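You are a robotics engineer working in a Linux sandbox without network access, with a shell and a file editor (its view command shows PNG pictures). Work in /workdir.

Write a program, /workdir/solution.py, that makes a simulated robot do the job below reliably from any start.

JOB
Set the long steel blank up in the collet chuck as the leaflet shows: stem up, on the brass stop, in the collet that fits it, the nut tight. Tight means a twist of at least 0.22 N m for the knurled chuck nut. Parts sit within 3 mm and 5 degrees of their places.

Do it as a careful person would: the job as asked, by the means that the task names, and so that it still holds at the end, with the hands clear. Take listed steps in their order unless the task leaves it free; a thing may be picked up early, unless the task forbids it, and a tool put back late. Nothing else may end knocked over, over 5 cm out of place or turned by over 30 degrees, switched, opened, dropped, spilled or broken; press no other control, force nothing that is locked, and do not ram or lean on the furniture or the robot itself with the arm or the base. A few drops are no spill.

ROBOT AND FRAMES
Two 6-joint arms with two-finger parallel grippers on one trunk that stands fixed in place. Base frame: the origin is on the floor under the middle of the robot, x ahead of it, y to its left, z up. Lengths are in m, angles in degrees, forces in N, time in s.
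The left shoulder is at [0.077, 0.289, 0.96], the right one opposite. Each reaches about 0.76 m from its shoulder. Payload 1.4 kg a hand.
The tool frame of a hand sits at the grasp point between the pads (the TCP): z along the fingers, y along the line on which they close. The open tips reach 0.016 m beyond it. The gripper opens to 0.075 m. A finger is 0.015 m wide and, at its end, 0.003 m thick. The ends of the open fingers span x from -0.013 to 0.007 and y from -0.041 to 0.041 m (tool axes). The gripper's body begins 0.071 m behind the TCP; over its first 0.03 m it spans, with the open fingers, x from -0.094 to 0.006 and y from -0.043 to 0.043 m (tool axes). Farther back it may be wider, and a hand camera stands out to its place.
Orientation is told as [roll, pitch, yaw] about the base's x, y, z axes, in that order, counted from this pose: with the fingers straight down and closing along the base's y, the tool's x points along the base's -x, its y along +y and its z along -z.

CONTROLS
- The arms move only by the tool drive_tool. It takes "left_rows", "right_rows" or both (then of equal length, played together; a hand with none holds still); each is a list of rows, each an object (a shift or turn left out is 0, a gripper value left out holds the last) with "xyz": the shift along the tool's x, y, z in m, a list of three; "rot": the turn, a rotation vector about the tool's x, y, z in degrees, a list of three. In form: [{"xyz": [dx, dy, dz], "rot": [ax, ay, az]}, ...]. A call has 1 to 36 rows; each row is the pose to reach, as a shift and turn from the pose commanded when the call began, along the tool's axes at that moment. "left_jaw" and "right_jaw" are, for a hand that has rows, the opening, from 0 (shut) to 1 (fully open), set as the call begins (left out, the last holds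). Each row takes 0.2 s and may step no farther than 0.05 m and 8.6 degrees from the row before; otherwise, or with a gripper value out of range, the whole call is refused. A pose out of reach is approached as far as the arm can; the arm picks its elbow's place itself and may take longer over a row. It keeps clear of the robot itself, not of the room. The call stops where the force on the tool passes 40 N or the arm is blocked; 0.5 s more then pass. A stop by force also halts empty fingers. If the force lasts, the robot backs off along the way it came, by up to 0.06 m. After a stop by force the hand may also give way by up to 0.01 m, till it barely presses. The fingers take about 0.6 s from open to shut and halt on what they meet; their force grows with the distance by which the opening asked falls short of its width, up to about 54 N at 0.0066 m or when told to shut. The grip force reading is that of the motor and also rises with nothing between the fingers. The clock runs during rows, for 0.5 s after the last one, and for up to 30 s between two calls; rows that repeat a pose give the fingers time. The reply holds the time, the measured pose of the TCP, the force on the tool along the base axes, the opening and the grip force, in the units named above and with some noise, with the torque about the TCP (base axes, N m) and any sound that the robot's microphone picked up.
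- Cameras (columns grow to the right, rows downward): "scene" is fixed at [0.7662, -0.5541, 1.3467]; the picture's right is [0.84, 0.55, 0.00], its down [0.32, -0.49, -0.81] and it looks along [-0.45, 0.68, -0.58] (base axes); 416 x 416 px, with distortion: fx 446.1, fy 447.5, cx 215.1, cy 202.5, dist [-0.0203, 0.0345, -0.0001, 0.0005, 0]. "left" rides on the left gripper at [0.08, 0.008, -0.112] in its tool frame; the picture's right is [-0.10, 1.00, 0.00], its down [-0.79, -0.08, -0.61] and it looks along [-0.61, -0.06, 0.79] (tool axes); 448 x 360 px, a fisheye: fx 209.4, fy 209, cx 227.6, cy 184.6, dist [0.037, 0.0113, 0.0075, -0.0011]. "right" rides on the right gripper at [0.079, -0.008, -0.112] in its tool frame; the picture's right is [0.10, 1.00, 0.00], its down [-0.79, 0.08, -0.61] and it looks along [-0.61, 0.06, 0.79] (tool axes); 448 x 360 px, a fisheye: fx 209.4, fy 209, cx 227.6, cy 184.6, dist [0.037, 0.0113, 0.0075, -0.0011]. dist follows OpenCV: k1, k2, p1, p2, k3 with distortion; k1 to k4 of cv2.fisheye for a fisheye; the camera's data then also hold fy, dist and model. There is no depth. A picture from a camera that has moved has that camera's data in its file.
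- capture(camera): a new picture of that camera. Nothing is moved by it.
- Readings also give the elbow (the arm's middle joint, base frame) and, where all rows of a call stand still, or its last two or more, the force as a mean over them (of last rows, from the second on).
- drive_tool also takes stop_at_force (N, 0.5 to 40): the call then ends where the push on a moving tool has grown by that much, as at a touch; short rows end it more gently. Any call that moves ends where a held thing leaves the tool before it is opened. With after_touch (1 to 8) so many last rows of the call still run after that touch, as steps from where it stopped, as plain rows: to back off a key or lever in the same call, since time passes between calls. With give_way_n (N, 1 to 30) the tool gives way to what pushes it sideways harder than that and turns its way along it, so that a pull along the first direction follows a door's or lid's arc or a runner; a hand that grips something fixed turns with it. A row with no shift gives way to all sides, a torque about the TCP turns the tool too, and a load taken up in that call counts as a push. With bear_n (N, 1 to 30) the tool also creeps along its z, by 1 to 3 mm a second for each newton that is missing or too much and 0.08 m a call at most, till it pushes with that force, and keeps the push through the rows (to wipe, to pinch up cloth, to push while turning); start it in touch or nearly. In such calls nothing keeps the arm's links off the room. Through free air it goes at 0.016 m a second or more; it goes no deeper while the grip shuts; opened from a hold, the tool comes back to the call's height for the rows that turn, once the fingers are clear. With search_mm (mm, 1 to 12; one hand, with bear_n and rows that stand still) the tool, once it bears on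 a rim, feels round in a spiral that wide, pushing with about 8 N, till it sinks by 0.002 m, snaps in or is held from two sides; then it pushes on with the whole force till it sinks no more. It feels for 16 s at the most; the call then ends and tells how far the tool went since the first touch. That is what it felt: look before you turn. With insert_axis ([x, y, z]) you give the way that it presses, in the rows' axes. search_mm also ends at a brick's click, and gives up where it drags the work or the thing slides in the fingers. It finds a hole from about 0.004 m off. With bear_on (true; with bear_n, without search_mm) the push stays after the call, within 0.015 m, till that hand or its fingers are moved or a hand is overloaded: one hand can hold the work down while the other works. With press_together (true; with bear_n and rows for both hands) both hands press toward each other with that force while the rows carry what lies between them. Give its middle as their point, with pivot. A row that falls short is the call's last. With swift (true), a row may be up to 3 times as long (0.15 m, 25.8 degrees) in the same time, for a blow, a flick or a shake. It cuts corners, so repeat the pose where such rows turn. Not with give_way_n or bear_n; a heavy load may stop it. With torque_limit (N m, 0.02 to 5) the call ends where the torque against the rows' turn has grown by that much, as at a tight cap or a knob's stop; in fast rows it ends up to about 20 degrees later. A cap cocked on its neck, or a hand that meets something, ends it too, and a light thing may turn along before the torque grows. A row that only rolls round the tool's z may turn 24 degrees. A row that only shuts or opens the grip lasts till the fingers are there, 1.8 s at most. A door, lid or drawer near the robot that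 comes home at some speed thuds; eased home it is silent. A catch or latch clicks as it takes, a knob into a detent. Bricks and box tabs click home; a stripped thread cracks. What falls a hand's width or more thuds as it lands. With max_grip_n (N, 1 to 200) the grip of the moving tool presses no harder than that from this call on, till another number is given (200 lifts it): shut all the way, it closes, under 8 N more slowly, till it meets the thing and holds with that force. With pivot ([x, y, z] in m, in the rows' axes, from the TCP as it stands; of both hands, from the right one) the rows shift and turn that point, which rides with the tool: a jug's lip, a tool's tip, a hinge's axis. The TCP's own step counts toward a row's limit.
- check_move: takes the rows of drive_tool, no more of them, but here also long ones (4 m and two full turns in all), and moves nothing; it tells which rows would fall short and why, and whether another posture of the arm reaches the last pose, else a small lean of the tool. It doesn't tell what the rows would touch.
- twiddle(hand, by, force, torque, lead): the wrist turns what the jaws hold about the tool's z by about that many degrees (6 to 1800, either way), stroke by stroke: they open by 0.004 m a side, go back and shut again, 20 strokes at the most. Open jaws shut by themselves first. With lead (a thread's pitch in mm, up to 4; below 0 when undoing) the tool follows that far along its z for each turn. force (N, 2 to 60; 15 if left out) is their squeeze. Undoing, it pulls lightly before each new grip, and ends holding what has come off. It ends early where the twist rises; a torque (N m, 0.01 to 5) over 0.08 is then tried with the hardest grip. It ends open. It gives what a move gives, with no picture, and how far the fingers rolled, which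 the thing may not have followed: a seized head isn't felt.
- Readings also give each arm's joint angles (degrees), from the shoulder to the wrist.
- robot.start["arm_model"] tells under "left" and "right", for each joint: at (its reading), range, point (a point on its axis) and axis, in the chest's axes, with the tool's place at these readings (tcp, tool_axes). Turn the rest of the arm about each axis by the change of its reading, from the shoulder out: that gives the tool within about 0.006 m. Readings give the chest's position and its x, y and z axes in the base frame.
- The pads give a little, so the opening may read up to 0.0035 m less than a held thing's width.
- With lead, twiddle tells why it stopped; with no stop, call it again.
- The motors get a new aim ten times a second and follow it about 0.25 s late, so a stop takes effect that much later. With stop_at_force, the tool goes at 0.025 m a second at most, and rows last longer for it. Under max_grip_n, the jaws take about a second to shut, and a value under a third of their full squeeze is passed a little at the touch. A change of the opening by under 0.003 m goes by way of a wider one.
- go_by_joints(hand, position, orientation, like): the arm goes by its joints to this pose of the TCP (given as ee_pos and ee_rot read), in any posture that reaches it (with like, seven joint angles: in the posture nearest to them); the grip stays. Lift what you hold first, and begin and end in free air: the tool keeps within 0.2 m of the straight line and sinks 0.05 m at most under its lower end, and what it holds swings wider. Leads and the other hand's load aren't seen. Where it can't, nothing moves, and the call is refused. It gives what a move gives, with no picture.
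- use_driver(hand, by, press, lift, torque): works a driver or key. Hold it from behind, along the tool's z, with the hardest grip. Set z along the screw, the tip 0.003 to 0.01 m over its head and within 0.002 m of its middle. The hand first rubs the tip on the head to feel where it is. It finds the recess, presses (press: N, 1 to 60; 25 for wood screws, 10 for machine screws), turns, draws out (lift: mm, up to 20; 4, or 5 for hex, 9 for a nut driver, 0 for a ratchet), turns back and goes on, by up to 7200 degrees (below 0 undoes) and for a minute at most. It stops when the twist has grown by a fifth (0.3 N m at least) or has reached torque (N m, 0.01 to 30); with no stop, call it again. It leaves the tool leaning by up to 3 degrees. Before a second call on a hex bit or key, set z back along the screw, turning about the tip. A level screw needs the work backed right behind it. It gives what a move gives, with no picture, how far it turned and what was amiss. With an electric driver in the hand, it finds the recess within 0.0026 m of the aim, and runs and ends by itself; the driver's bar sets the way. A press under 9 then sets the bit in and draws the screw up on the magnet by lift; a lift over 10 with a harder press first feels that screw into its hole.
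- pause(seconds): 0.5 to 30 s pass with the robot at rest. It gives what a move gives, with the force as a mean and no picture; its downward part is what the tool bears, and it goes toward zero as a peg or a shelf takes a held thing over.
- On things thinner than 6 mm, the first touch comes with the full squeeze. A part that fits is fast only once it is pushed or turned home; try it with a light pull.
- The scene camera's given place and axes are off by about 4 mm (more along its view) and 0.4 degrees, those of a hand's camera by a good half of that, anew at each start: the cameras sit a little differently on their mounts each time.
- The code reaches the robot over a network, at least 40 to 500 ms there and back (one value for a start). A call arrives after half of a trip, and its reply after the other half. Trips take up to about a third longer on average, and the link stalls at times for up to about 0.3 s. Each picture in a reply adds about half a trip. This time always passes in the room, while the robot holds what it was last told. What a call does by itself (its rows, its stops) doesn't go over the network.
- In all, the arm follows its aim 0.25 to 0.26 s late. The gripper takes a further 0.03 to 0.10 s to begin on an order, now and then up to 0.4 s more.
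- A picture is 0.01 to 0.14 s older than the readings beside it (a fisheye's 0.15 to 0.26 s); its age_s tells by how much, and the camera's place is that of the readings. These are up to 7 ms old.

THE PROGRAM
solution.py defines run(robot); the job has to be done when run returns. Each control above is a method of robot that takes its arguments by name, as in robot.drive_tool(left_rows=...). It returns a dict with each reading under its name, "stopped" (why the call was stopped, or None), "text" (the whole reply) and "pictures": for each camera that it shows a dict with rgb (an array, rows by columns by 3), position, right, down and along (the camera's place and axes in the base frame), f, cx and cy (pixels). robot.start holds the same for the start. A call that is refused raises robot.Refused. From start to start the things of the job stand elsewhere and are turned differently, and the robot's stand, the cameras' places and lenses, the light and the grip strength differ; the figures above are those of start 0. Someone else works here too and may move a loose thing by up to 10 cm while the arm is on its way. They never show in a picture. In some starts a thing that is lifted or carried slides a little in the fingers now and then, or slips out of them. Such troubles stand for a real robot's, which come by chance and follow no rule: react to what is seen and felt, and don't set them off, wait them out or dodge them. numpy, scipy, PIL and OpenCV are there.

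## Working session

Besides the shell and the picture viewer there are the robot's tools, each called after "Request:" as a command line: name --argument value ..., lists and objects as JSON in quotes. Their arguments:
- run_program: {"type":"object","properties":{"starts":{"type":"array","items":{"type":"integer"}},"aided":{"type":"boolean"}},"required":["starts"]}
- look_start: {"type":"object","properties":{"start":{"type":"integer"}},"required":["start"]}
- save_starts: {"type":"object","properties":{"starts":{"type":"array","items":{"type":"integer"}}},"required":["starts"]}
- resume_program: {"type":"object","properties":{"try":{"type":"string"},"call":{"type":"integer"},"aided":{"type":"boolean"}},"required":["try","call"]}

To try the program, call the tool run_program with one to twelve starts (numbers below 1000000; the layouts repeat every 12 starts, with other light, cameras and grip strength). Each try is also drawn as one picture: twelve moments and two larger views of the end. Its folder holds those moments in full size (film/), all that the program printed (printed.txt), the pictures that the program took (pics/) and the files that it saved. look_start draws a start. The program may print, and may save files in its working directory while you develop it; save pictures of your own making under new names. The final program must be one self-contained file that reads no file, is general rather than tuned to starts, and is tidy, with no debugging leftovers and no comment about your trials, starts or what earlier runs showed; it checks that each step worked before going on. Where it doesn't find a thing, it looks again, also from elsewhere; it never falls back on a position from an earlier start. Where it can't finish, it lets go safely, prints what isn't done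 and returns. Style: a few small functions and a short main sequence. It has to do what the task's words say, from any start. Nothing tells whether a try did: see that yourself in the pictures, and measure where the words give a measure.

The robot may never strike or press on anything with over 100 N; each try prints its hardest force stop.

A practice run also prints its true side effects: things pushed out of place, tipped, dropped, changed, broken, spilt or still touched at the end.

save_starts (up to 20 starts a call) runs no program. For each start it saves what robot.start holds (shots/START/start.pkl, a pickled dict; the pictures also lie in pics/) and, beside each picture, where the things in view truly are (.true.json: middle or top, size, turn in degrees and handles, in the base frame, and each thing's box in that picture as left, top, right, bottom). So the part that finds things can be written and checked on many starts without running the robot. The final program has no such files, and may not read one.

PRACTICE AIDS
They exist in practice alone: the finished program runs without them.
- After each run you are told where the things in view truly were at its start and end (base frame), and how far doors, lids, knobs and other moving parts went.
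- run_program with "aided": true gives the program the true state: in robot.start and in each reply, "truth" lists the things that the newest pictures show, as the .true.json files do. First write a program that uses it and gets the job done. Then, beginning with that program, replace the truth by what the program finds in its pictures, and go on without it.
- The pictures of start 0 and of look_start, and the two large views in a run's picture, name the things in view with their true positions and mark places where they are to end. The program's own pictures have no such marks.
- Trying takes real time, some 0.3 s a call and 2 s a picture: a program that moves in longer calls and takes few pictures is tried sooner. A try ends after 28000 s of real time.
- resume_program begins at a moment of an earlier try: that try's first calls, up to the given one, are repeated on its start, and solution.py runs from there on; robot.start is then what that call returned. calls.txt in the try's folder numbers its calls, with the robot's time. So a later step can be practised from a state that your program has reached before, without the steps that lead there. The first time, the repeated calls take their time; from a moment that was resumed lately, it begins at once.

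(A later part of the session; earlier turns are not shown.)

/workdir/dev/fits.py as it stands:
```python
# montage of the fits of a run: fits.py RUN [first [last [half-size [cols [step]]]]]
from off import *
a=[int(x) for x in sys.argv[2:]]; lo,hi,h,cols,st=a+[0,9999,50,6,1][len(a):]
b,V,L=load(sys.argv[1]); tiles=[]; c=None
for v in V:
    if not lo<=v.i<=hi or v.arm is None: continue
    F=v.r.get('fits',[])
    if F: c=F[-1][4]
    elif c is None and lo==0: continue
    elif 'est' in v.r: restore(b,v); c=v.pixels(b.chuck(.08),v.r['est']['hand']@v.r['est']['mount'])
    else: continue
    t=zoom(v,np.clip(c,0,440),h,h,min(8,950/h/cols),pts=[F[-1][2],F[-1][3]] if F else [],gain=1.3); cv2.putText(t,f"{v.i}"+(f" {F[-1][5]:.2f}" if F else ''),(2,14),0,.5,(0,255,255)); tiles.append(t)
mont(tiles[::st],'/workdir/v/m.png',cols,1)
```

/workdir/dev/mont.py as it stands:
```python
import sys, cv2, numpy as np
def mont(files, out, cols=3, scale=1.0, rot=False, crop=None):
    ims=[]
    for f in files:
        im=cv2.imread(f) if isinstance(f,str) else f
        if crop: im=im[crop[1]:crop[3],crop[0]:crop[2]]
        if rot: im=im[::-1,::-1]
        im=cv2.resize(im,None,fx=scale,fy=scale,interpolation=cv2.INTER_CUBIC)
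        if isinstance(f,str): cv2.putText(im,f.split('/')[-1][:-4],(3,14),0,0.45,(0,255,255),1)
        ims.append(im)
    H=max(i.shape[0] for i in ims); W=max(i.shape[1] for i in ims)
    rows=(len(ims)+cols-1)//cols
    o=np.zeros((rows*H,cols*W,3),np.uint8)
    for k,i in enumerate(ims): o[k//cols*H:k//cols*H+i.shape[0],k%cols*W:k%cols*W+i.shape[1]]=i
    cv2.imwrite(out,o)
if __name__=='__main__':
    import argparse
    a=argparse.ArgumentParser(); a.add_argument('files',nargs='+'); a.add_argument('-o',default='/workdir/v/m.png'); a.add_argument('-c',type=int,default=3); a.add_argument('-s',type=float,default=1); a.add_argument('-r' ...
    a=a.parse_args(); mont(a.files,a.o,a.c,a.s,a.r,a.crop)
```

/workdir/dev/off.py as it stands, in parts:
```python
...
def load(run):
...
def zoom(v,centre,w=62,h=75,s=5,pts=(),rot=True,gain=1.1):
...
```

Request:
run_program --starts '[0,1,2,3,4,5,6,7,8,9,10,11]' --aided true

```text
start 0: the program ran to its end; ended at 105 s after 55 calls; force stops 0; side effects: none; picture: runs/016_start0/film.png
truly, at the start (base frame, m): depth stop middle [0.583, -0.093, 0.735], turned 144.0 degrees; red-ringed collet middle [0.455, 0.123, 0.738], turned -141.0 degrees; long steel blank middle [0.579, -0.004, 0.772], turned -38.0 degrees; knurled chuck nut middle [0.489, 0.046, 0.733], turned 11.0 degrees; yellow-ringed collet middle [0.277, 0.117, 0.748], turned -45.0 degrees; blue-ringed collet middle [0.364, 0.204, 0.748], turned -45.0 degrees; collet board middle [0.32, 0.16, 0.729], turned -45.0 degrees; collet chuck leaflet middle [0.606, 0.169, 0.867], turned -42.0 degrees; chuck parts board middle [0.538, -0.055, 0.732], turned -38.0 degrees; round nozzle middle [0.574, -0.185, 0.746], turned -45.0 degrees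; coolant valve fitting middle [0.634, -0.125, 0.759], turned -45.0 degrees; two-way branch middle [0.625, -0.236, 0.752], turned -45.0 degrees; hose board middle [0.631, -0.179, 0.73], turned -45.0 degrees
truly, at the end (base frame, m): depth stop middle [0.583, -0.093, 0.735], turned 144.0 degrees; red-ringed collet middle [0.455, 0.123, 0.738], turned -141.0 degrees; long steel blank middle [0.579, -0.004, 0.772], turned -38.0 degrees; knurled chuck nut middle [0.489, 0.046, 0.733], turned 11.0 degrees; coolant valve fitting middle [0.634, -0.125, 0.759], turned -45.0 degrees; chuck parts board middle [0.538, -0.055, 0.732], turned -38.0 degrees; round nozzle middle [0.574, -0.185, 0.746], turned -45.0 degrees; hose board middle [0.631, -0.179, 0.73], turned -45.0 degrees; short hose piece middle [0.689, -0.173, 0.751], turned -45.0 degrees; two-way branch middle [0.625, -0.236, 0.752], turned -45.0 degrees; collet chuck leaflet middle [0.606, 0.169, 0.867], turned -42.0 degrees; collet board middle [0.32, 0.16, 0.729], turned -45.0 degrees; blue-ringed collet middle [0.364, 0.204, 0.748], turned -45.0 degrees; yellow-ringed collet middle [0.277, 0.117, 0.748], turned -45.0 degrees; coolant line leaflet middle [0.972, -0.157, 0.867], turned -45.0 degrees
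CRASH Trouble('the hand does not come to its place')

start 1: the program ran to its end; ended at 173 s after 112 calls; force stops 0; side effects: none; picture: runs/016_start1/film.png
truly, at the start (base frame, m): depth stop middle [0.46, 0.155, 0.735], turned 83.0 degrees; red-ringed collet middle [0.499, 0.024, 0.738], turned 103.0 degrees; long steel blank middle [0.602, -0.036, 0.772], turned -47.0 degrees; knurled chuck nut middle [0.577, 0.071, 0.733], turned -178.0 degrees; yellow-ringed collet middle [0.277, 0.117, 0.748], turned -45.0 degrees; blue-ringed collet middle [0.364, 0.204, 0.748], turned -45.0 degrees; collet board middle [0.32, 0.16, 0.729], turned -45.0 degrees; collet chuck leaflet middle [0.601, 0.215, 0.867], turned -45.0 degrees; chuck parts board middle [0.554, -0.081, 0.732], turned -47.0 degrees; round nozzle middle [0.574, -0.185, 0.746], turned -45.0 degrees; coolant valve fitting middle [0.634, -0.125, 0.759], turned -45.0 degrees; two-way branch middle [0.625, -0.236, 0.752], turned -45.0 degrees; hose board middle [0.631, -0.179, 0.73], turned -45.0 degrees
truly, at the end (base frame, m): depth stop middle [0.396, 0.009, 0.755], turned 68.0 degrees; red-ringed collet middle [0.491, 0.028, 0.738], turned 121.0 degrees; long steel blank middle [0.602, -0.036, 0.772], turned -47.0 degrees; knurled chuck nut middle [0.577, 0.071, 0.733], turned -178.0 degrees; blue-ringed collet middle [0.364, 0.204, 0.748], turned -45.0 degrees; yellow-ringed collet middle [0.277, 0.117, 0.748], turned -45.0 degrees; collet board middle [0.32, 0.16, 0.729], turned -45.0 degrees; collet chuck leaflet middle [0.601, 0.215, 0.867], turned -45.0 degrees; chuck parts board middle [0.554, -0.081, 0.732], turned -47.0 degrees; coolant valve fitting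 middle [0.634, -0.125, 0.759], turned -45.0 degrees; round nozzle middle [0.574, -0.185, 0.746], turned -45.0 degrees; hose board middle [0.631, -0.179, 0.73], turned -45.0 degrees; short hose piece middle [0.689, -0.173, 0.751], turned -45.0 degrees; two-way branch middle [0.625, -0.236, 0.752], turned -45.0 degrees
the collet is not where it was
the fingers did not get the collet
CRASH Trouble('the collet is out of reach')

start 2: the program ran to its end; ended at 221 s after 148 calls; force stops 0; side effects: none; picture: runs/016_start2/film.png
truly, at the start (base frame, m): depth stop middle [0.395, -0.088, 0.735], turned -100.0 degrees; red-ringed collet middle [0.499, -0.007, 0.738], turned -52.0 degrees; long steel blank middle [0.622, 0.001, 0.772], turned -41.0 degrees; knurled chuck nut middle [0.488, 0.143, 0.733], turned -172.0 degrees; yellow-ringed collet middle [0.277, 0.117, 0.748], turned -45.0 degrees; blue-ringed collet middle [0.364, 0.204, 0.748], turned -45.0 degrees; collet board middle [0.32, 0.16, 0.729], turned -45.0 degrees; collet chuck leaflet middle [0.606, 0.218, 0.867], turned -46.0 degrees; round nozzle middle [0.574, -0.185, 0.746], turned -45.0 degrees; chuck parts board middle [0.578, -0.049, 0.732], turned -41.0 degrees; coolant valve fitting middle [0.634, -0.125, 0.759], turned -45.0 degrees; two-way branch middle [0.625, -0.236, 0.752], turned -45.0 degrees; hose board middle [0.631, -0.179, 0.73], turned -45.0 degrees; short hose piece middle [0.689, -0.173, 0.751], turned -45.0 degrees
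truly, at the end (base frame, m): depth stop middle [0.395, 0.009, 0.755], turned -80.0 degrees; red-ringed collet middle [0.499, -0.007, 0.738], turned -52.0 degrees; long steel blank middle [0.622, 0.001, 0.772], turned -41.0 degrees; knurled chuck nut middle [0.488, 0.143, 0.733], turned -172.0 degrees; chuck parts board middle [0.578, -0.049, 0.732], turned -41.0 degrees; coolant valve fitting middle [0.634, -0.125, 0.759], turned -45.0 degrees; round nozzle middle [0.574, -0.185, 0.746], turned -45.0 degrees; hose board middle [0.631, -0.179, 0.73], turned -45.0 degrees; short hose piece middle [0.689, -0.173, 0.751], turned -45.0 degrees; collet board middle [0.32, 0.16, 0.729], turned -45.0 degrees; collet chuck leaflet middle [0.606, 0.218, 0.867], turned -46.0 degrees; blue-ringed collet middle [0.364, 0.204, 0.748], turned -45.0 degrees; yellow-ringed collet middle [0.277, 0.117, 0.748], turned -45.0 degrees; two-way branch middle [0.625, -0.236, 0.752], turned -45.0 degrees
the collet is not where it was
CRASH Trouble('the hand does not come to its place')

start 3: the program ran to its end; ended at 142 s after 81 calls; force stops 0; side effects: none; picture: runs/016_start3/film.png
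truly, at the start (base frame, m): depth stop middle [0.69, -0.039, 0.735], turned 109.0 degrees; red-ringed collet middle [0.408, 0.145, 0.738], turned -157.0 degrees; long steel blank middle [0.593, -0.019, 0.772], turned -45.0 degrees; knurled chuck nut middle [0.503, 0.086, 0.733], turned 49.0 degrees; blue-ringed collet middle [0.364, 0.204, 0.748], turned -45.0 degrees; yellow-ringed collet middle [0.277, 0.117, 0.748], turned -45.0 degrees; collet board middle [0.32, 0.16, 0.729], turned -45.0 degrees; collet chuck leaflet middle [0.608, 0.178, 0.867], turned -47.0 degrees; chuck parts board middle [0.547, -0.066, 0.732], turned -45.0 degrees
truly, at the end (base frame, m): depth stop middle [0.69, -0.039, 0.735], turned 109.0 degrees; red-ringed collet middle [0.408, 0.145, 0.738], turned -157.0 degrees; long steel blank middle [0.593, -0.019, 0.772], turned -45.0 degrees; knurled chuck nut middle [0.503, 0.086, 0.733], turned 49.0 degrees; coolant valve fitting middle [0.634, -0.125, 0.759], turned -45.0 degrees; short hose piece middle [0.689, -0.173, 0.751], turned -45.0 degrees; chuck parts board middle [0.547, -0.066, 0.732], turned -45.0 degrees; hose board middle [0.631, -0.179, 0.73], turned -45.0 degrees; round nozzle middle [0.574, -0.185, 0.746], turned -45.0 degrees; two-way branch middle [0.625, -0.236, 0.752], turned -45.0 degrees; collet chuck leaflet middle [0.608, 0.178, 0.867], turned -47.0 degrees; coolant line leaflet middle [0.972, -0.157, 0.867], turned -45.0 degrees; blue-ringed collet middle [0.364, 0.204, 0.748], turned -45.0 degrees; collet board middle [0.32, 0.16, 0.729], turned -45.0 degrees
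CRASH Trouble('the hand does not come to its place')

start 4: the program ran to its end; ended at 243 s after 190 calls; force stops 0; side effects: cc nut is still touched; picture: runs/016_start4/film.png
truly, at the start (base frame, m): depth stop middle [0.571, 0.103, 0.735], turned 8.0 degrees; red-ringed collet middle [0.568, 0.183, 0.738], turned 120.0 degrees; long steel blank middle [0.624, -0.027, 0.772], turned -106.0 degrees; knurled chuck nut middle [0.433, 0.183, 0.738], turned 116.0 degrees; round nozzle middle [0.475, -0.137, 0.746], turned -90.0 degrees; two-way branch middle [0.475, -0.209, 0.752], turned -90.0 degrees; hose board middle [0.52, -0.173, 0.73], turned -90.0 degrees; coolant valve fitting middle [0.56, -0.137, 0.759], turned -90.0 degrees; chuck parts board middle [0.561, -0.009, 0.732], turned -106.0 degrees; short hose piece middle [0.565, -0.209, 0.751], turned -90.0 degrees; yellow-ringed collet middle [0.478, 0.287, 0.748], turned -90.0 degrees
truly, at the end (base frame, m): red-ringed collet middle [0.486, 0.127, 0.788], turned 112.0 degrees; long steel blank middle [0.486, 0.126, 0.812], turned -75.0 degrees; knurled chuck nut middle [0.487, 0.125, 0.842], turned 140.0 degrees; yellow-ringed collet middle [0.478, 0.287, 0.748], turned -90.0 degrees; chuck parts board middle [0.561, -0.008, 0.732], turned -105.0 degrees; collet board middle [0.54, 0.287, 0.729], turned -90.0 degrees; blue-ringed collet middle [0.602, 0.287, 0.748], turned -90.0 degrees; collet chuck leaflet middle [0.764, 0.122, 0.867], turned -87.0 degrees; round nozzle middle [0.475, -0.137, 0.746], turned -90.0 degrees; coolant valve fitting middle [0.56, -0.137, 0.759], turned -90.0 degrees; hose board middle [0.52, -0.173, 0.73], turned -90.0 degrees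; two-way branch middle [0.475, -0.209, 0.752], turned -90.0 degrees; short hose piece middle [0.565, -0.209, 0.751], turned -90.0 degrees
the fingers did not get the blank
CRASH Trouble('the hand does not come to its place')

start 5: the program ran to its end; ended at 207 s after 141 calls; force stops 0; side effects: none; picture: runs/016_start5/film.png
truly, at the start (base frame, m): depth stop middle [0.447, -0.056, 0.735], turned -14.0 degrees; red-ringed collet middle [0.407, 0.113, 0.738], turned -1.0 degrees; long steel blank middle [0.575, -0.02, 0.772], turned -41.0 degrees; knurled chuck nut middle [0.469, 0.085, 0.733], turned 123.0 degrees; blue-ringed collet middle [0.364, 0.204, 0.748], turned -45.0 degrees; yellow-ringed collet middle [0.277, 0.117, 0.748], turned -45.0 degrees; collet board middle [0.32, 0.16, 0.729], turned -45.0 degrees; collet chuck leaflet middle [0.623, 0.191, 0.867], turned -45.0 degrees; chuck parts board middle [0.532, -0.071, 0.732], turned -41.0 degrees; round nozzle middle [0.574, -0.185, 0.746], turned -45.0 degrees; coolant valve fitting middle [0.634, -0.125, 0.759], turned -45.0 degrees; two-way branch middle [0.625, -0.236, 0.752], turned -45.0 degrees; hose board middle [0.631, -0.179, 0.73], turned -45.0 degrees; short hose piece middle [0.689, -0.173, 0.751], turned -45.0 degrees
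truly, at the end (base frame, m): depth stop middle [0.395, 0.009, 0.755], turned -20.0 degrees; red-ringed collet middle [0.407, 0.113, 0.738], turned -1.0 degrees; long steel blank middle [0.575, -0.02, 0.772], turned -41.0 degrees; knurled chuck nut middle [0.469, 0.085, 0.733], turned 123.0 degrees; blue-ringed collet middle [0.364, 0.204, 0.748], turned -45.0 degrees; collet board middle [0.32, 0.16, 0.729], turned -45.0 degrees; yellow-ringed collet middle [0.277, 0.117, 0.748], turned -45.0 degrees; collet chuck leaflet middle [0.623, 0.191, 0.867], turned -45.0 degrees; chuck parts board middle [0.532, -0.071, 0.732], turned -41.0 degrees; coolant valve fitting middle [0.634, -0.125, 0.759], turned -45.0 degrees; round nozzle middle [0.574, -0.185, 0.746], turned -45.0 degrees; hose board middle [0.631, -0.179, 0.73], turned -45.0 degrees; short hose piece middle [0.689, -0.173, 0.751], turned -45.0 degrees; two-way branch middle [0.625, -0.236, 0.752], turned -45.0 degrees
the collet is not where it was
the collet is not where it was
the collet is not where it was
the collet is not where it was
the collet is not where it was
the collet is not where it was
the collet is not where it was
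CRASH Trouble('the collet could not be brought to the chuck')

start 6: the program ran to its end; ended at 305 s after 170 calls; force stops 0; side effects: none; picture: runs/016_start6/film.png
truly, at the start (base frame, m): depth stop middle [0.423, 0.444, 0.735], turned 109.0 degrees; red-ringed collet middle [0.427, 0.238, 0.738], turned -17.0 degrees; long steel blank middle [0.573, 0.371, 0.772], turned -38.0 degrees; knurled chuck nut middle [0.266, 0.356, 0.733], turned -50.0 degrees; yellow-ringed collet middle [0.241, 0.435, 0.748], turned -45.0 degrees; collet board middle [0.285, 0.479, 0.729], turned -45.0 degrees; round nozzle middle [0.539, 0.133, 0.746], turned -45.0 degrees; blue-ringed collet middle [0.329, 0.523, 0.748], turned -45.0 degrees; two-way branch middle [0.59, 0.082, 0.752], turned -45.0 degrees; chuck parts board middle [0.533, 0.319, 0.732], turned -38.0 degrees; hose board middle [0.596, 0.139, 0.73], turned -45.0 degrees; coolant valve fitting middle [0.599, 0.193, 0.759], turned -45.0 degrees; collet chuck leaflet middle [0.565, 0.533, 0.867], turned -45.0 degrees; short hose piece middle [0.653, 0.146, 0.751], turned -45.0 degrees
truly, at the end (base frame, m): red-ringed collet middle [0.427, 0.238, 0.738], turned -17.0 degrees; long steel blank middle [0.573, 0.371, 0.772], turned -38.0 degrees; knurled chuck nut middle [0.266, 0.356, 0.733], turned -50.0 degrees; chuck parts board middle [0.533, 0.319, 0.732], turned -38.0 degrees; round nozzle middle [0.539, 0.133, 0.746], turned -45.0 degrees; coolant valve fitting middle [0.599, 0.193, 0.759], turned -45.0 degrees; hose board middle [0.596, 0.139, 0.73], turned -45.0 degrees; two-way branch middle [0.59, 0.082, 0.752], turned -45.0 degrees; short hose piece middle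 [0.653, 0.146, 0.751], turned -45.0 degrees; yellow-ringed collet middle [0.241, 0.435, 0.748], turned -45.0 degrees; collet board middle [0.285, 0.479, 0.729], turned -45.0 degrees; collet chuck leaflet middle [0.57, 0.538, 0.867], turned -46.0 degrees; blue-ringed collet middle [0.329, 0.523, 0.748], turned -45.0 degrees
the stop is not where it was
the collet is not where it was
the collet is not where it was
the collet is not where it was
the collet is not where it was
the collet is not where it was
the collet is not where it was
the collet is not where it was
CRASH Trouble('the collet could not be brought to the chuck')

start 7: the program ran to its end; ended at 128 s after 72 calls; force stops 0; side effects: none; picture: runs/016_start7/film.png
truly, at the start (base frame, m): depth stop middle [0.373, -0.068, 0.735], turned -21.0 degrees; red-ringed collet middle [0.425, 0.209, 0.738], turned -24.0 degrees; long steel blank middle [0.599, -0.009, 0.772], turned -50.0 degrees; knurled chuck nut middle [0.473, 0.155, 0.733], turned -70.0 degrees; blue-ringed collet middle [0.364, 0.204, 0.748], turned -45.0 degrees; yellow-ringed collet middle [0.276, 0.117, 0.748], turned -45.0 degrees; collet board middle [0.32, 0.161, 0.729], turned -45.0 degrees; collet chuck leaflet middle [0.609, 0.198, 0.867], turned -46.0 degrees; chuck parts board middle [0.548, -0.052, 0.732], turned -50.0 degrees; round nozzle middle [0.574, -0.185, 0.746], turned -45.0 degrees; coolant valve fitting middle [0.634, -0.125, 0.759], turned -45.0 degrees; two-way branch middle [0.625, -0.236, 0.752], turned -45.0 degrees; hose board middle [0.631, -0.179, 0.73], turned -45.0 degrees; short hose piece middle [0.689, -0.173, 0.751], turned -45.0 degrees
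truly, at the end (base frame, m): red-ringed collet middle [0.425, 0.209, 0.738], turned -24.0 degrees; long steel blank middle [0.599, -0.009, 0.772], turned -50.0 degrees; knurled chuck nut middle [0.473, 0.155, 0.733], turned -70.0 degrees; blue-ringed collet middle [0.364, 0.204, 0.748], turned -45.0 degrees; collet board middle [0.32, 0.161, 0.729], turned -45.0 degrees; collet chuck leaflet middle [0.609, 0.198, 0.867], turned -46.0 degrees; yellow-ringed collet middle [0.276, 0.117, 0.748], turned -45.0 degrees; chuck parts board middle [0.548, -0.052, 0.732], turned -50.0 degrees; coolant valve fitting middle [0.634, -0.125, 0.759], turned -45.0 degrees
the collet is not where it was
CRASH Trouble('the collet is out of reach')

start 8: the program ran to its end; ended at 248 s after 155 calls; force stops 0; side effects: cc blank is still touched; picture: runs/016_start8/film.png
truly, at the start (base frame, m): depth stop middle [0.338, 0.073, 0.735], turned 33.0 degrees; red-ringed collet middle [0.634, 0.027, 0.738], turned -115.0 degrees; long steel blank middle [0.563, -0.018, 0.772], turned -48.0 degrees; knurled chuck nut middle [0.506, 0.132, 0.733], turned 42.0 degrees; yellow-ringed collet middle [0.277, 0.117, 0.748], turned -45.0 degrees; blue-ringed collet middle [0.364, 0.204, 0.748], turned -45.0 degrees; collet board middle [0.32, 0.16, 0.729], turned -45.0 degrees; chuck parts board middle [0.514, -0.062, 0.732], turned -48.0 degrees; collet chuck leaflet middle [0.601, 0.215, 0.867], turned -45.0 degrees; round nozzle middle [0.574, -0.185, 0.746], turned -45.0 degrees; coolant valve fitting middle [0.634, -0.125, 0.759], turned -45.0 degrees; two-way branch middle [0.625, -0.236, 0.752], turned -45.0 degrees; hose board middle [0.631,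 -0.179, 0.73], turned -45.0 degrees; short hose piece middle [0.689, -0.173, 0.751], turned -45.0 degrees
truly, at the end (base frame, m): red-ringed collet middle [0.395, 0.009, 0.788], turned -105.0 degrees; long steel blank middle [0.384, 0.008, 0.849], turned -14.0 degrees; knurled chuck nut middle [0.506, 0.132, 0.733], turned 42.0 degrees; yellow-ringed collet middle [0.277, 0.117, 0.748], turned -45.0 degrees; chuck parts board middle [0.514, -0.062, 0.732], turned -48.0 degrees; collet board middle [0.32, 0.16, 0.729], turned -45.0 degrees; blue-ringed collet middle [0.364, 0.204, 0.748], turned -45.0 degrees; collet chuck leaflet middle [0.601, 0.215, 0.867], turned -45.0 degrees; round nozzle middle [0.574, -0.185, 0.746], turned -45.0 degrees; coolant valve fitting middle [0.634, -0.125, 0.759], turned -45.0 degrees; hose board middle [0.631, -0.179, 0.73], turned -45.0 degrees; two-way branch middle [0.625, -0.236, 0.752], turned -45.0 degrees; short hose piece middle [0.689, -0.173, 0.751], turned -45.0 degrees
the collet slipped out of the fingers
CRASH Trouble('the blank does not go in')

start 9: the program ran to its end; ended at 140 s after 90 calls; force stops 0; side effects: none; picture: runs/016_start9/film.png
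truly, at the start (base frame, m): depth stop middle [0.494, 0.047, 0.735], turned -75.0 degrees; red-ringed collet middle [0.395, 0.13, 0.738], turned 58.0 degrees; long steel blank middle [0.587, 0.038, 0.772], turned -43.0 degrees; knurled chuck nut middle [0.685, -0.032, 0.733], turned 93.0 degrees; yellow-ringed collet middle [0.277, 0.117, 0.748], turned -45.0 degrees; blue-ringed collet middle [0.364, 0.204, 0.748], turned -45.0 degrees; collet board middle [0.32, 0.16, 0.729], turned -45.0 degrees; collet chuck leaflet middle [0.598, 0.213, 0.867], turned -44.0 degrees; round nozzle middle [0.574, -0.185, 0.746], turned -45.0 degrees; chuck parts board middle [0.542, -0.01, 0.732], turned -43.0 degrees; coolant valve fitting middle [0.634, -0.125, 0.759], turned -45.0 degrees; two-way branch middle [0.625, -0.236, 0.752], turned -45.0 degrees; hose board middle [0.631, -0.179, 0.73], turned -45.0 degrees; short hose piece middle [0.689, -0.173, 0.751], turned -45.0 degrees
truly, at the end (base frame, m): depth stop middle [0.395, 0.009, 0.755], turned -31.0 degrees; red-ringed collet middle [0.395, 0.13, 0.738], turned 58.0 degrees; long steel blank middle [0.587, 0.038, 0.772], turned -43.0 degrees; knurled chuck nut middle [0.685, -0.032, 0.733], turned 93.0 degrees; blue-ringed collet middle [0.364, 0.204, 0.748], turned -45.0 degrees; collet board middle [0.32, 0.16, 0.729], turned -45.0 degrees; yellow-ringed collet middle [0.277, 0.117, 0.748], turned -45.0 degrees; collet chuck leaflet middle [0.598, 0.213, 0.867], turned -44.0 degrees; chuck parts board middle [0.542, -0.01, 0.732], turned -43.0 degrees; coolant valve fitting middle [0.634, -0.125, 0.759], turned -45.0 degrees; round nozzle middle [0.574, -0.185, 0.746], turned -45.0 degrees; hose board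 middle [0.631, -0.179, 0.73], turned -45.0 degrees; short hose piece middle [0.689, -0.173, 0.751], turned -45.0 degrees
the collet is not where it was
CRASH Trouble('the collet is out of reach')

start 10: the program ran to its end; ended at 218 s after 153 calls; force stops 0; side effects: none; picture: runs/016_start10/film.png
truly, at the start (base frame, m): depth stop middle [0.43, 0.167, 0.735], turned -132.0 degrees; red-ringed collet middle [0.479, 0.205, 0.738], turned -130.0 degrees; long steel blank middle [0.563, 0.055, 0.772], turned -25.0 degrees; knurled chuck nut middle [0.679, -0.024, 0.733], turned -113.0 degrees; yellow-ringed collet middle [0.277, 0.117, 0.748], turned -45.0 degrees; collet board middle [0.32, 0.16, 0.729], turned -45.0 degrees; blue-ringed collet middle [0.364, 0.204, 0.748], turned -45.0 degrees; chuck parts board middle [0.535, -0.004, 0.732], turned -25.0 degrees; round nozzle middle [0.574, -0.185, 0.746], turned -45.0 degrees; coolant valve fitting middle [0.634, -0.125, 0.759], turned -45.0 degrees
truly, at the end (base frame, m): depth stop middle [0.395, 0.01, 0.755], turned 169.0 degrees; red-ringed collet middle [0.479, 0.205, 0.738], turned -130.0 degrees; long steel blank middle [0.563, 0.055, 0.772], turned -25.0 degrees; knurled chuck nut middle [0.679, -0.024, 0.733], turned -113.0 degrees; collet chuck leaflet middle [0.61, 0.224, 0.867], turned -45.0 degrees; blue-ringed collet middle [0.364, 0.204, 0.748], turned -45.0 degrees; collet board middle [0.32, 0.16, 0.729], turned -45.0 degrees; yellow-ringed collet middle [0.277, 0.117, 0.748], turned -45.0 degrees; chuck parts board middle [0.535, -0.004, 0.732], turned -25.0 degrees; coolant valve fitting middle [0.634, -0.125, 0.759], turned -45.0 degrees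; round nozzle middle [0.574, -0.185, 0.746], turned -45.0 degrees; hose board middle [0.631, -0.179, 0.73], turned -45.0 degrees; short hose piece middle [0.689, -0.173, 0.751], turned -45.0 degrees
the collet is not where it was
the collet is not where it was
the collet is not where it was
the collet is not where it was
the collet is not where it was
the collet is not where it was
the collet is not where it was
CRASH Trouble('the collet could not be brought to the chuck')

start 11: the program ran to its end; ended at 500 s after 317 calls; force stops 0; side effects: none; picture: runs/016_start11/film.png
truly, at the start (base frame, m): depth stop middle [0.487, 0.136, 0.735], turned -63.0 degrees; red-ringed collet middle [0.561, 0.156, 0.738], turned -172.0 degrees; long steel blank middle [0.654, -0.087, 0.772], turned -84.0 degrees; knurled chuck nut middle [0.604, 0.038, 0.733], turned -17.0 degrees; yellow-ringed collet middle [0.478, 0.237, 0.748], turned -90.0 degrees; round nozzle middle [0.475, -0.187, 0.746], turned -90.0 degrees; two-way branch middle [0.475, -0.259, 0.752], turned -90.0 degrees; collet board middle [0.54, 0.237, 0.729], turned -90.0 degrees; coolant valve fitting middle [0.56, -0.187, 0.759], turned -90.0 degrees; hose board middle [0.52, -0.223, 0.73], turned -90.0 degrees; blue-ringed collet middle [0.602, 0.237, 0.748], turned -90.0 degrees; chuck parts board middle [0.588, -0.094, 0.732], turned -84.0 degrees; short hose piece middle [0.565, -0.259, 0.751], turned -90.0 degrees
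truly, at the end (base frame, m): long steel blank middle [0.486, 0.077, 0.812], turned -111.0 degrees; knurled chuck nut middle [0.486, 0.077, 0.796], turned -93.0 degrees; two-way branch middle [0.475, -0.259, 0.752], turned -90.0 degrees; yellow-ringed collet middle [0.478, 0.237, 0.748], turned -90.0 degrees; round nozzle middle [0.475, -0.187, 0.746], turned -90.0 degrees
the collet is not where it was
the collet is not where it was
the blank is not where it was
tight 1170 63.3 [np.float64(0.2), np.float64(0.27), np.float64(0.25), np.float64(0.36), np.float64(0.35), np.float64(0.47)]
```

```bash
cd /workdir/runs && grep -v ' reg ' 016_start0/out.txt | cut -c1-200 | sed -n 1,40p; echo; grep -v ' reg ' 016_start5/out.txt | cut -c1-200 | sed -n 25,60p
```

```text
[31] spot stop 0.83 [1496] [ 595.3 -109.1 720. ] [0. 0. 1.] stop:[583. -93. 735.] tilt 0 yaw 144.0
[31] spot collet 0.9 [2584] [468.8 110.6 720. ] [0. 0. 1.] collet:[455. 123. 738.] tilt 0 yaw -141.0
[31] spot blank 0.79 [31772] [590.9 -18.2 730. ] [0. 0. 1.] blank:[579. -4. 772.] tilt 0 yaw -38.0
[31] spot nut 0.91 [21115] [497.2 35.1 720. ] [0. 0. 1.] nut:[489. 46. 733.] tilt 0 yaw 11.0
[31] plan stop left 45 [3.27 0.26] [-36.18 81.84 32.26 24.62 -2.41 -4.05]
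[34] spot stop 0.65 [289] [ 592.1 -106.9 720. ] [0. 0. 1.] stop:[583. -93. 735.] tilt 0 yaw 144.0
[34] fit stop 0.83 mid [ 594.4 -108.9 735. ] axis [-0. -0.] d [-0.9 0.2 -0. 0. -0. ] swell [-0.5 0. ] stop:[583. -93. 735.] tilt 0 yaw 144.0
[37] spot stop 0.51 [289] [ 596.6 -110.2 720. ] [-0. -0. 1.] stop:[583. -93. 735.] tilt 0 yaw 144.0
[37] fit stop 0.71 mid [ 594.8 -109.2 735. ] axis [-0. -0.] d [-0.5 -0.2 -0. 0. -0. ] swell [-0.5 0. ] stop:[583. -93. 735.] tilt 0 yaw 144.0
[40] spot stop 0.58 [289] [ 597.3 -113. 720. ] [-0. -0. 1.] stop:[583. -93. 735.] tilt 0 yaw 144.0
[40] fit stop 0.83 mid [ 599.4 -114.3 735. ] axis [-0. -0.] d [ 2.1 -1.3 -0. 0. 0. ] swell [-0.1 0. ] stop:[583. -93. 735.] tilt 0 yaw 144.0
[40] miss [ 3.9 -5.3 -2.21]
[43] spot stop 0.58 [289] [ 610.2 -124.5 720. ] [-0. -0. 1.] stop:[583. -93. 735.] tilt 0 yaw 144.0
[43] fit stop 0.69 mid [ 610.1 -124. 735. ] axis [-0. -0.] d [-0.1 0.5 -0. 0. 0. ] swell [0.2 0. ] stop:[583. -93. 735.] tilt 0 yaw 144.0
[43] miss [ 14.11 -12.42 5.96]
[46] spot stop 0.43 [289] [ 598.6 -112.5 720. ] [-0. -0. 1.] stop:[583. -93. 735.] tilt 0 yaw 144.0
[46] fit stop 0.9 mid [ 592.9 -108.5 735. ] axis [-0. -0.] d [-5.6 4. -0. -0. 0. ] swell [-0.2 0. ] stop:[583. -93. 735.] tilt 0 yaw 144.0
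[46] miss [-8.04 7.82 -7.61]
[49] spot stop 0.65 [289] [ 604.2 -119.7 720. ] [-0. -0. 1.] stop:[583. -93. 735.] tilt 0 yaw 144.0
[49] fit stop 0.75 mid [ 606. -120. 735.] axis [-0. -0.] d [ 1.8 -0.2 -0. 0. -0. ] swell [0.2 0. ] stop:[583. -93. 735.] tilt 0 yaw 144.0
[49] miss [12.06 -8.47 1.26]
[52] spot stop 0.65 [289] [ 605. -120. 720.] [-0. -0. 1.] stop:[583. -93. 735.] tilt 0 yaw 144.0
[52] fit stop 0.67 mid [ 606.6 -120.5 735. ] axis [ 0. -0.] d [ 2.4 -0.7 -0. 0. 0. ] swell [0.2 0. ] stop:[583. -93. 735.] tilt 0 yaw 144.0
[52] miss [10.2 -7.18 4.89]
[55] spot stop 0.65 [289] [ 602.8 -118.7 720. ] [ 0. -0. 1.] stop:[583. -93. 735.] tilt 0 yaw 144.0
[55] fit stop 0.71 mid [ 602.1 -117.1 735. ] axis [ 0. -0.] d [-0.7 1.6 0. -0. 0. ] swell [0.4 0. ] stop:[583. -93. 735.] tilt 0 yaw 144.0
Traceback (most recent call last):
  File "solution.py", line 1138, in run
    try: _run(_Rec(robot))
         ~~~~^^^^^^^^^^^^^
  File "solution.py", line 1093, in run
    seat(bench, part)
    ~~~~^^^^^^^^^^^^^
  File "solution.py", line 1016, in seat
    arm = pick(bench, part)
  File "solution.py", line 952, in pick
    settle(arm, miss, 1.1 * MM)
    ~~~~~~^^^^^^^^^^^^^^^^^^^^^
  File "solution.py", line 937, in settle
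    raise Trouble("the hand does not come to its place")

[57] LOST the collet is not where it was
[68] spot blank 0.47 [27421] [552.6 -85.9 730. ] [0. 0. 1.] blank:[575. -20. 772.] tilt 0 yaw -41.0
[68] spot nut 0.9 [18598] [467.9 81.8 720. ] [0. 0. 1.] nut:[469. 85. 733.] tilt 0 yaw 123.0
[68] spot collet 0.91 [1971] [403.4 106.6 720. ] [0. 0. 1.] collet:[407. 113. 738.] tilt 0 yaw -1.0
[68] plan collet left 0 [0.12 0. ] [-28.42 49.28 85.46 45.73 -2.25 -2.77]
[71] spot collet 0.83 [287] [401.9 107.3 720. ] [0. 0. 1.] collet:[407. 113. 738.] tilt 0 yaw -1.0
[71] fit collet 0.17 mid [400.9 107.3 738. ] axis [ 0. -0.] d [-2.5 0.7 -0. 0. 0. ] swell [-0. 0.] collet:[407. 113. 738.] tilt 0 yaw -1.0
[71] LOST the collet is not where it was
[82] spot blank 0.53 [26833] [271.8 105.4 730. ] [0. 0. 1.] blank:[575. -20. 772.] tilt 0 yaw -41.0
[82] spot nut 0.9 [18387] [468.5 81.4 720. ] [0. 0. 1.] nut:[469. 85. 733.] tilt 0 yaw 123.0
[82] spot collet 0.91 [1826] [403.9 106.6 720. ] [0. 0. 1.] collet:[407. 113. 738.] tilt 0 yaw -1.0
[82] plan collet left 0 [0.1 0. ] [-28.4 49.21 85.65 45.52 -2.29 -2.92]
[85] spot collet 0.83 [288] [402.5 107.2 720. ] [0. 0. 1.] collet:[407. 113. 738.] tilt 0 yaw -1.0
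[85] fit collet 0.19 mid [401. 107. 738.] axis [ 0. -0.] d [-2.9 0.4 -0. 0. 0. ] swell [-0. 0.] collet:[407. 113. 738.] tilt 0 yaw -1.0
[85] LOST the collet is not where it was
[96] spot blank 0.49 [26813] [272.3 105.4 730. ] [0. 0. 1.] blank:[575. -20. 772.] tilt 0 yaw -41.0
[96] spot nut 0.9 [18106] [469.1 81.5 720. ] [0. 0. 1.] nut:[469. 85. 733.] tilt 0 yaw 123.0
[96] spot collet 0.91 [1708] [404.4 106.6 720. ] [0. 0. 1.] collet:[407. 113. 738.] tilt 0 yaw -1.0
[96] plan collet left 0 [0.09 0. ] [-28.32 49.16 85.78 45.34 -2.35 -3. ]
[99] spot collet 0.83 [288] [402.9 106.3 720. ] [0. 0. 1.] collet:[407. 113. 738.] tilt 0 yaw -1.0
[99] fit collet 0.15 mid [401.5 107.2 738. ] axis [ 0. -0.] d [-3. 0.6 -0. 0. 0. ] swell [-0. 0.] collet:[407. 113. 738.] tilt 0 yaw -1.0
[99] LOST the collet is not where it was
[110] spot blank 0.53 [27230] [273. 105. 730.] [0. 0. 1.] blank:[575. -20. 772.] tilt 0 yaw -41.0
[110] spot nut 0.9 [18998] [470. 81.5 720. ] [0. 0. 1.] nut:[469. 85. 733.] tilt 0 yaw 123.0
[110] spot collet 0.91 [2166] [405.9 105.3 720. ] [0. 0. 1.] collet:[407. 113. 738.] tilt 0 yaw -1.0
[110] plan collet left 0 [0.09 0. ] [-28.42 49.44 85.27 45.57 -2.43 -3. ]
[113] spot collet 0.83 [289] [403.2 107.2 720. ] [0. 0. 1.] collet:[407. 113. 738.] tilt 0 yaw -1.0
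[113] fit collet 0.12 mid [401.9 105. 738. ] axis [-0. 0.] d [-4. -0.3 -0. -0. -0. ] swell [-0. 0.] collet:[407. 113. 738.] tilt 0 yaw -1.0
[113] LOST the collet is not where it was
[124] spot blank 0.46 [26844] [554.5 -85.9 730. ] [0. 0. 1.] blank:[575. -20. 772.] tilt 0 yaw -41.0
[124] spot nut 0.9 [18081] [470.5 81.3 720. ] [0. 0. 1.] nut:[469. 85. 733.] tilt 0 yaw 123.0
[124] spot collet 0.91 [1832] [405.2 106.9 720. ] [0. 0. 1.] collet:[407. 113. 738.] tilt 0 yaw -1.0
[124] plan collet left 0 [0.09 0. ] [-28.27 49.12 85.89 45.24 -2.43 -3.15]
[127] spot collet 0.83 [287] [403.8 106.4 720. ] [0. 0. 1.] collet:[407. 113. 738.] tilt 0 yaw -1.0
[127] fit collet 0.12 mid [402.3 107.6 738. ] axis [-0. -0.] d [-2.8 0.6 -0. 0. -0. ] swell [0.1 0. ] collet:[407. 113. 738.] tilt 0 yaw -1.0
[127] LOST the collet is not where it was
```

```bash
cd /workdir && python dev/fits.py 016_start0 0 60 75 4 && cp v/m.png v/a.png && python dev/fits.py 016_start5 55 130 40 6 && cp v/m.png v/b.png
```

```text
(no output)
```

View /workdir/v/a.png

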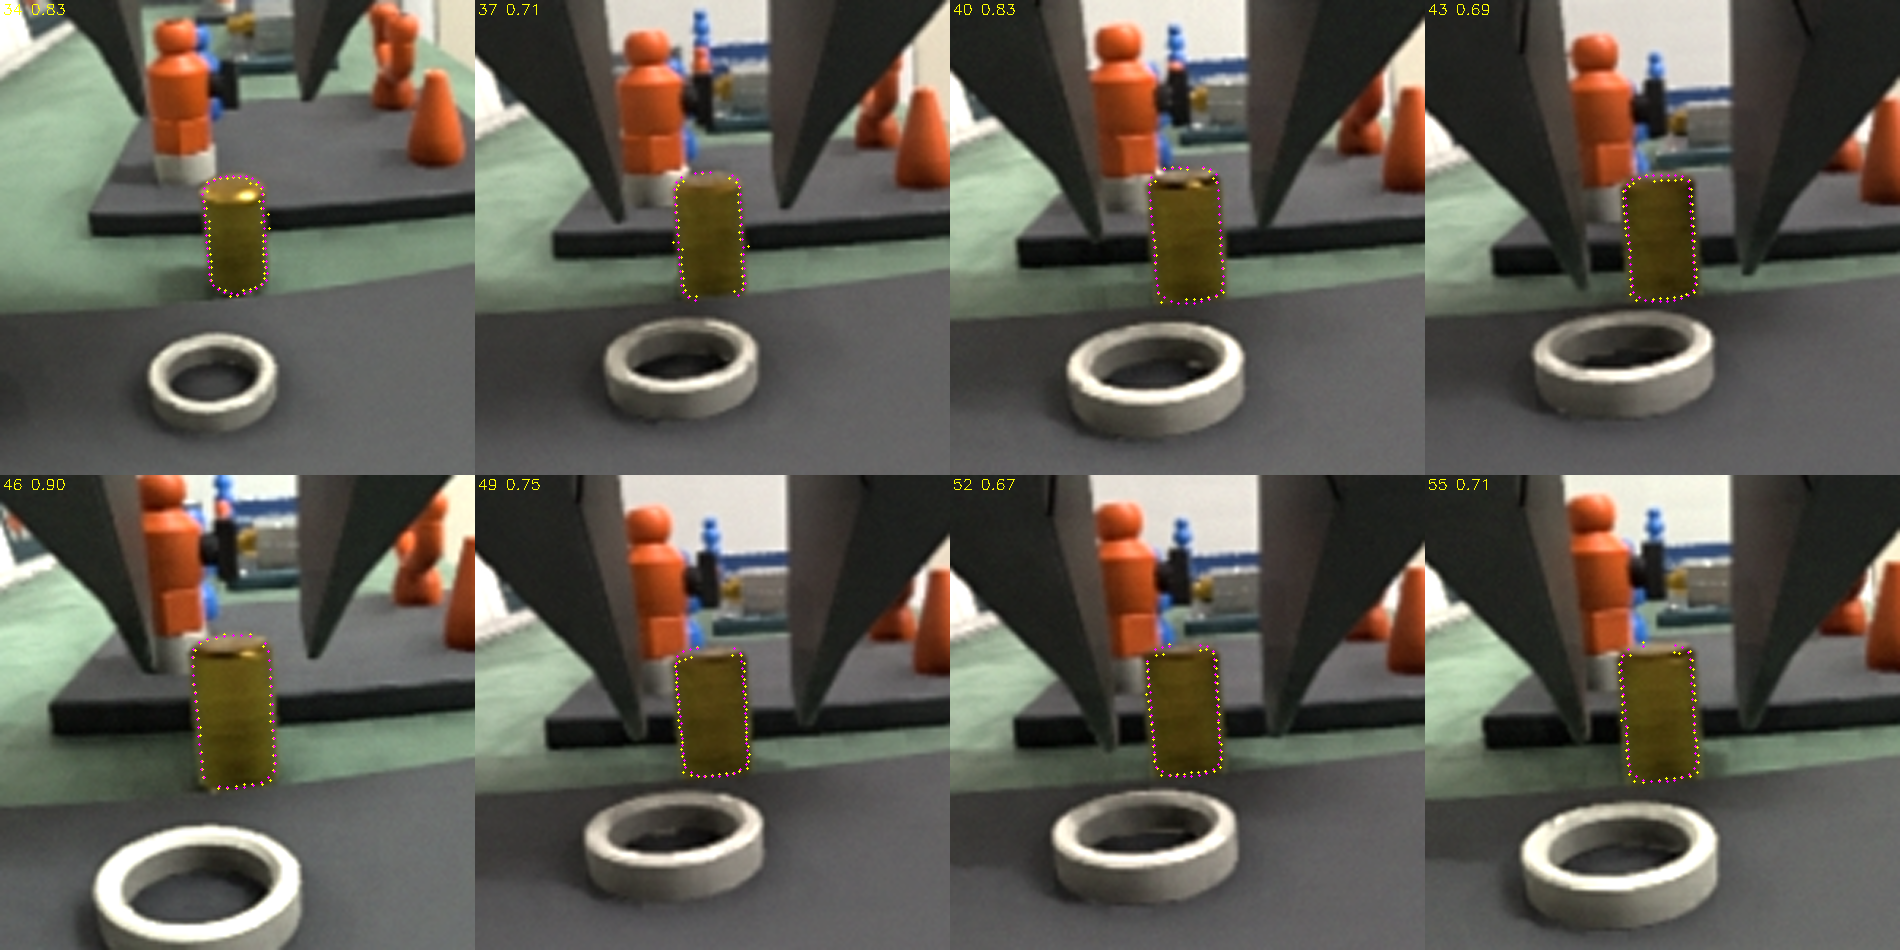

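View /workdir/v/b.png

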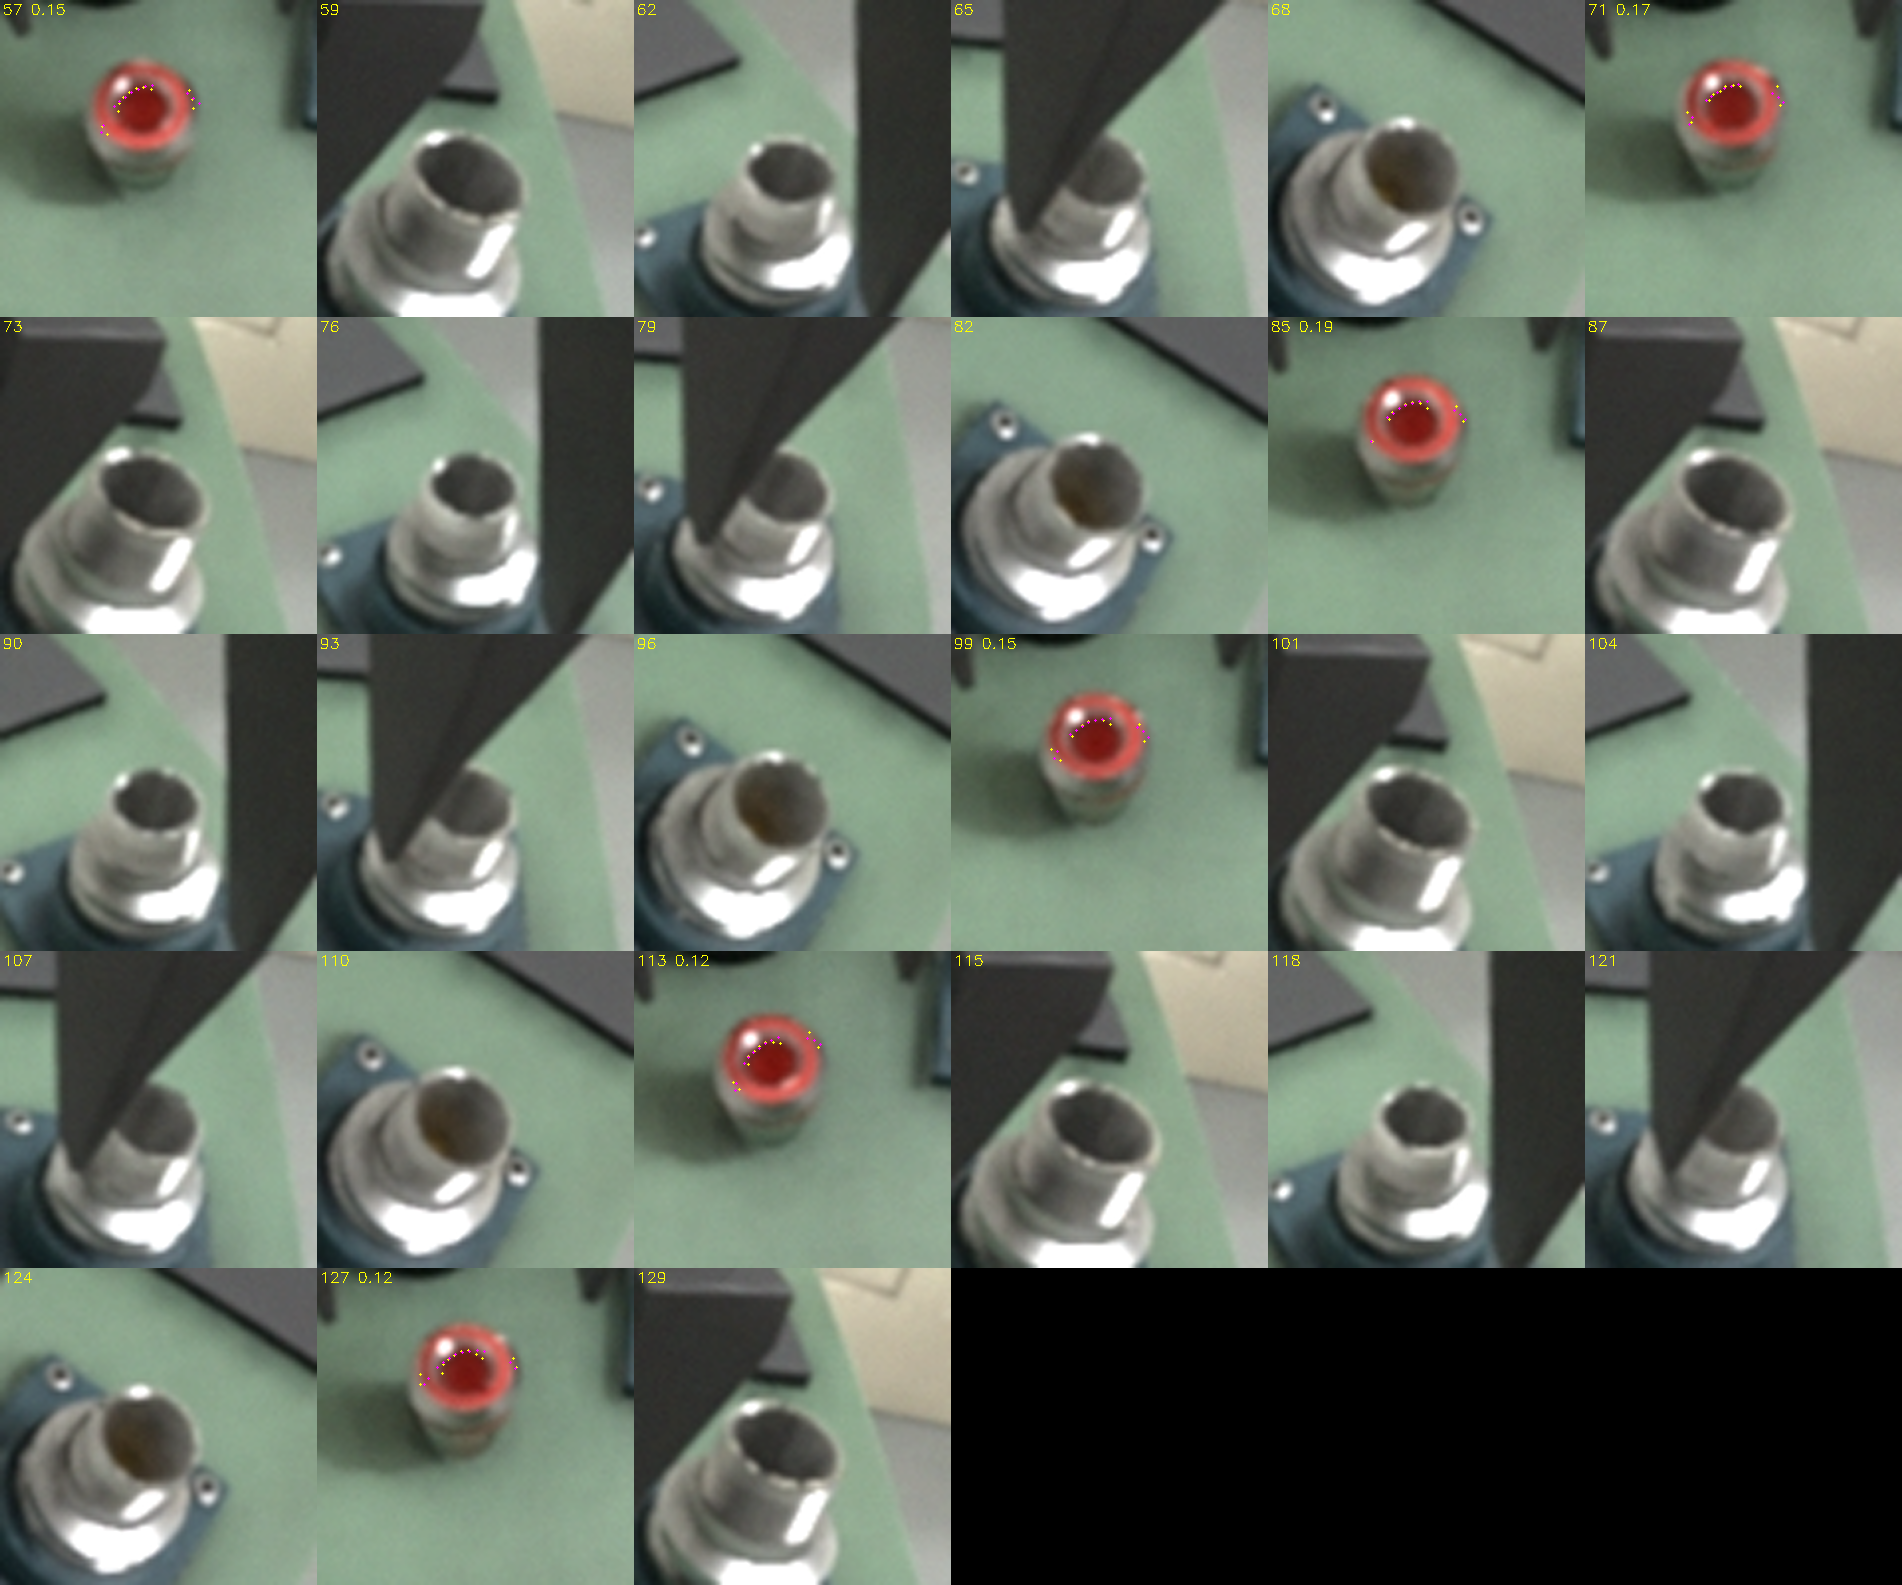

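```bash
cd /workdir && cat > dev/partpics.py <<'E'
# partpics.py part half cols step run...
from off import *
name=sys.argv[1]; h,cols,st=map(int,sys.argv[2:5]); tiles=[]
for run in sys.argv[5:]:
    b,V,L=load(run)
    for v in V:
        F=[f for f in v.r.get('fits',[]) if f[0]==name]
        if F:
            t=zoom(v,np.clip(F[-1][4],0,440),h,h,min(8,950/h/cols),pts=[F[-1][2],F[-1][3]] if os.environ.get('PTS') else [],gain=1.2); cv2.putText(t,f"{run[9:]}:{v.i} {F[-1][5]:.2f}",(2,14),0,.5,(0,255,255)); tiles.append(t)
mont(tiles[::st][:cols*5],'/workdir/v/m.png',cols,1)
E
python dev/partpics.py collet 38 7 1 016_start8 016_start4 016_start11
```

```text
(no output)
```

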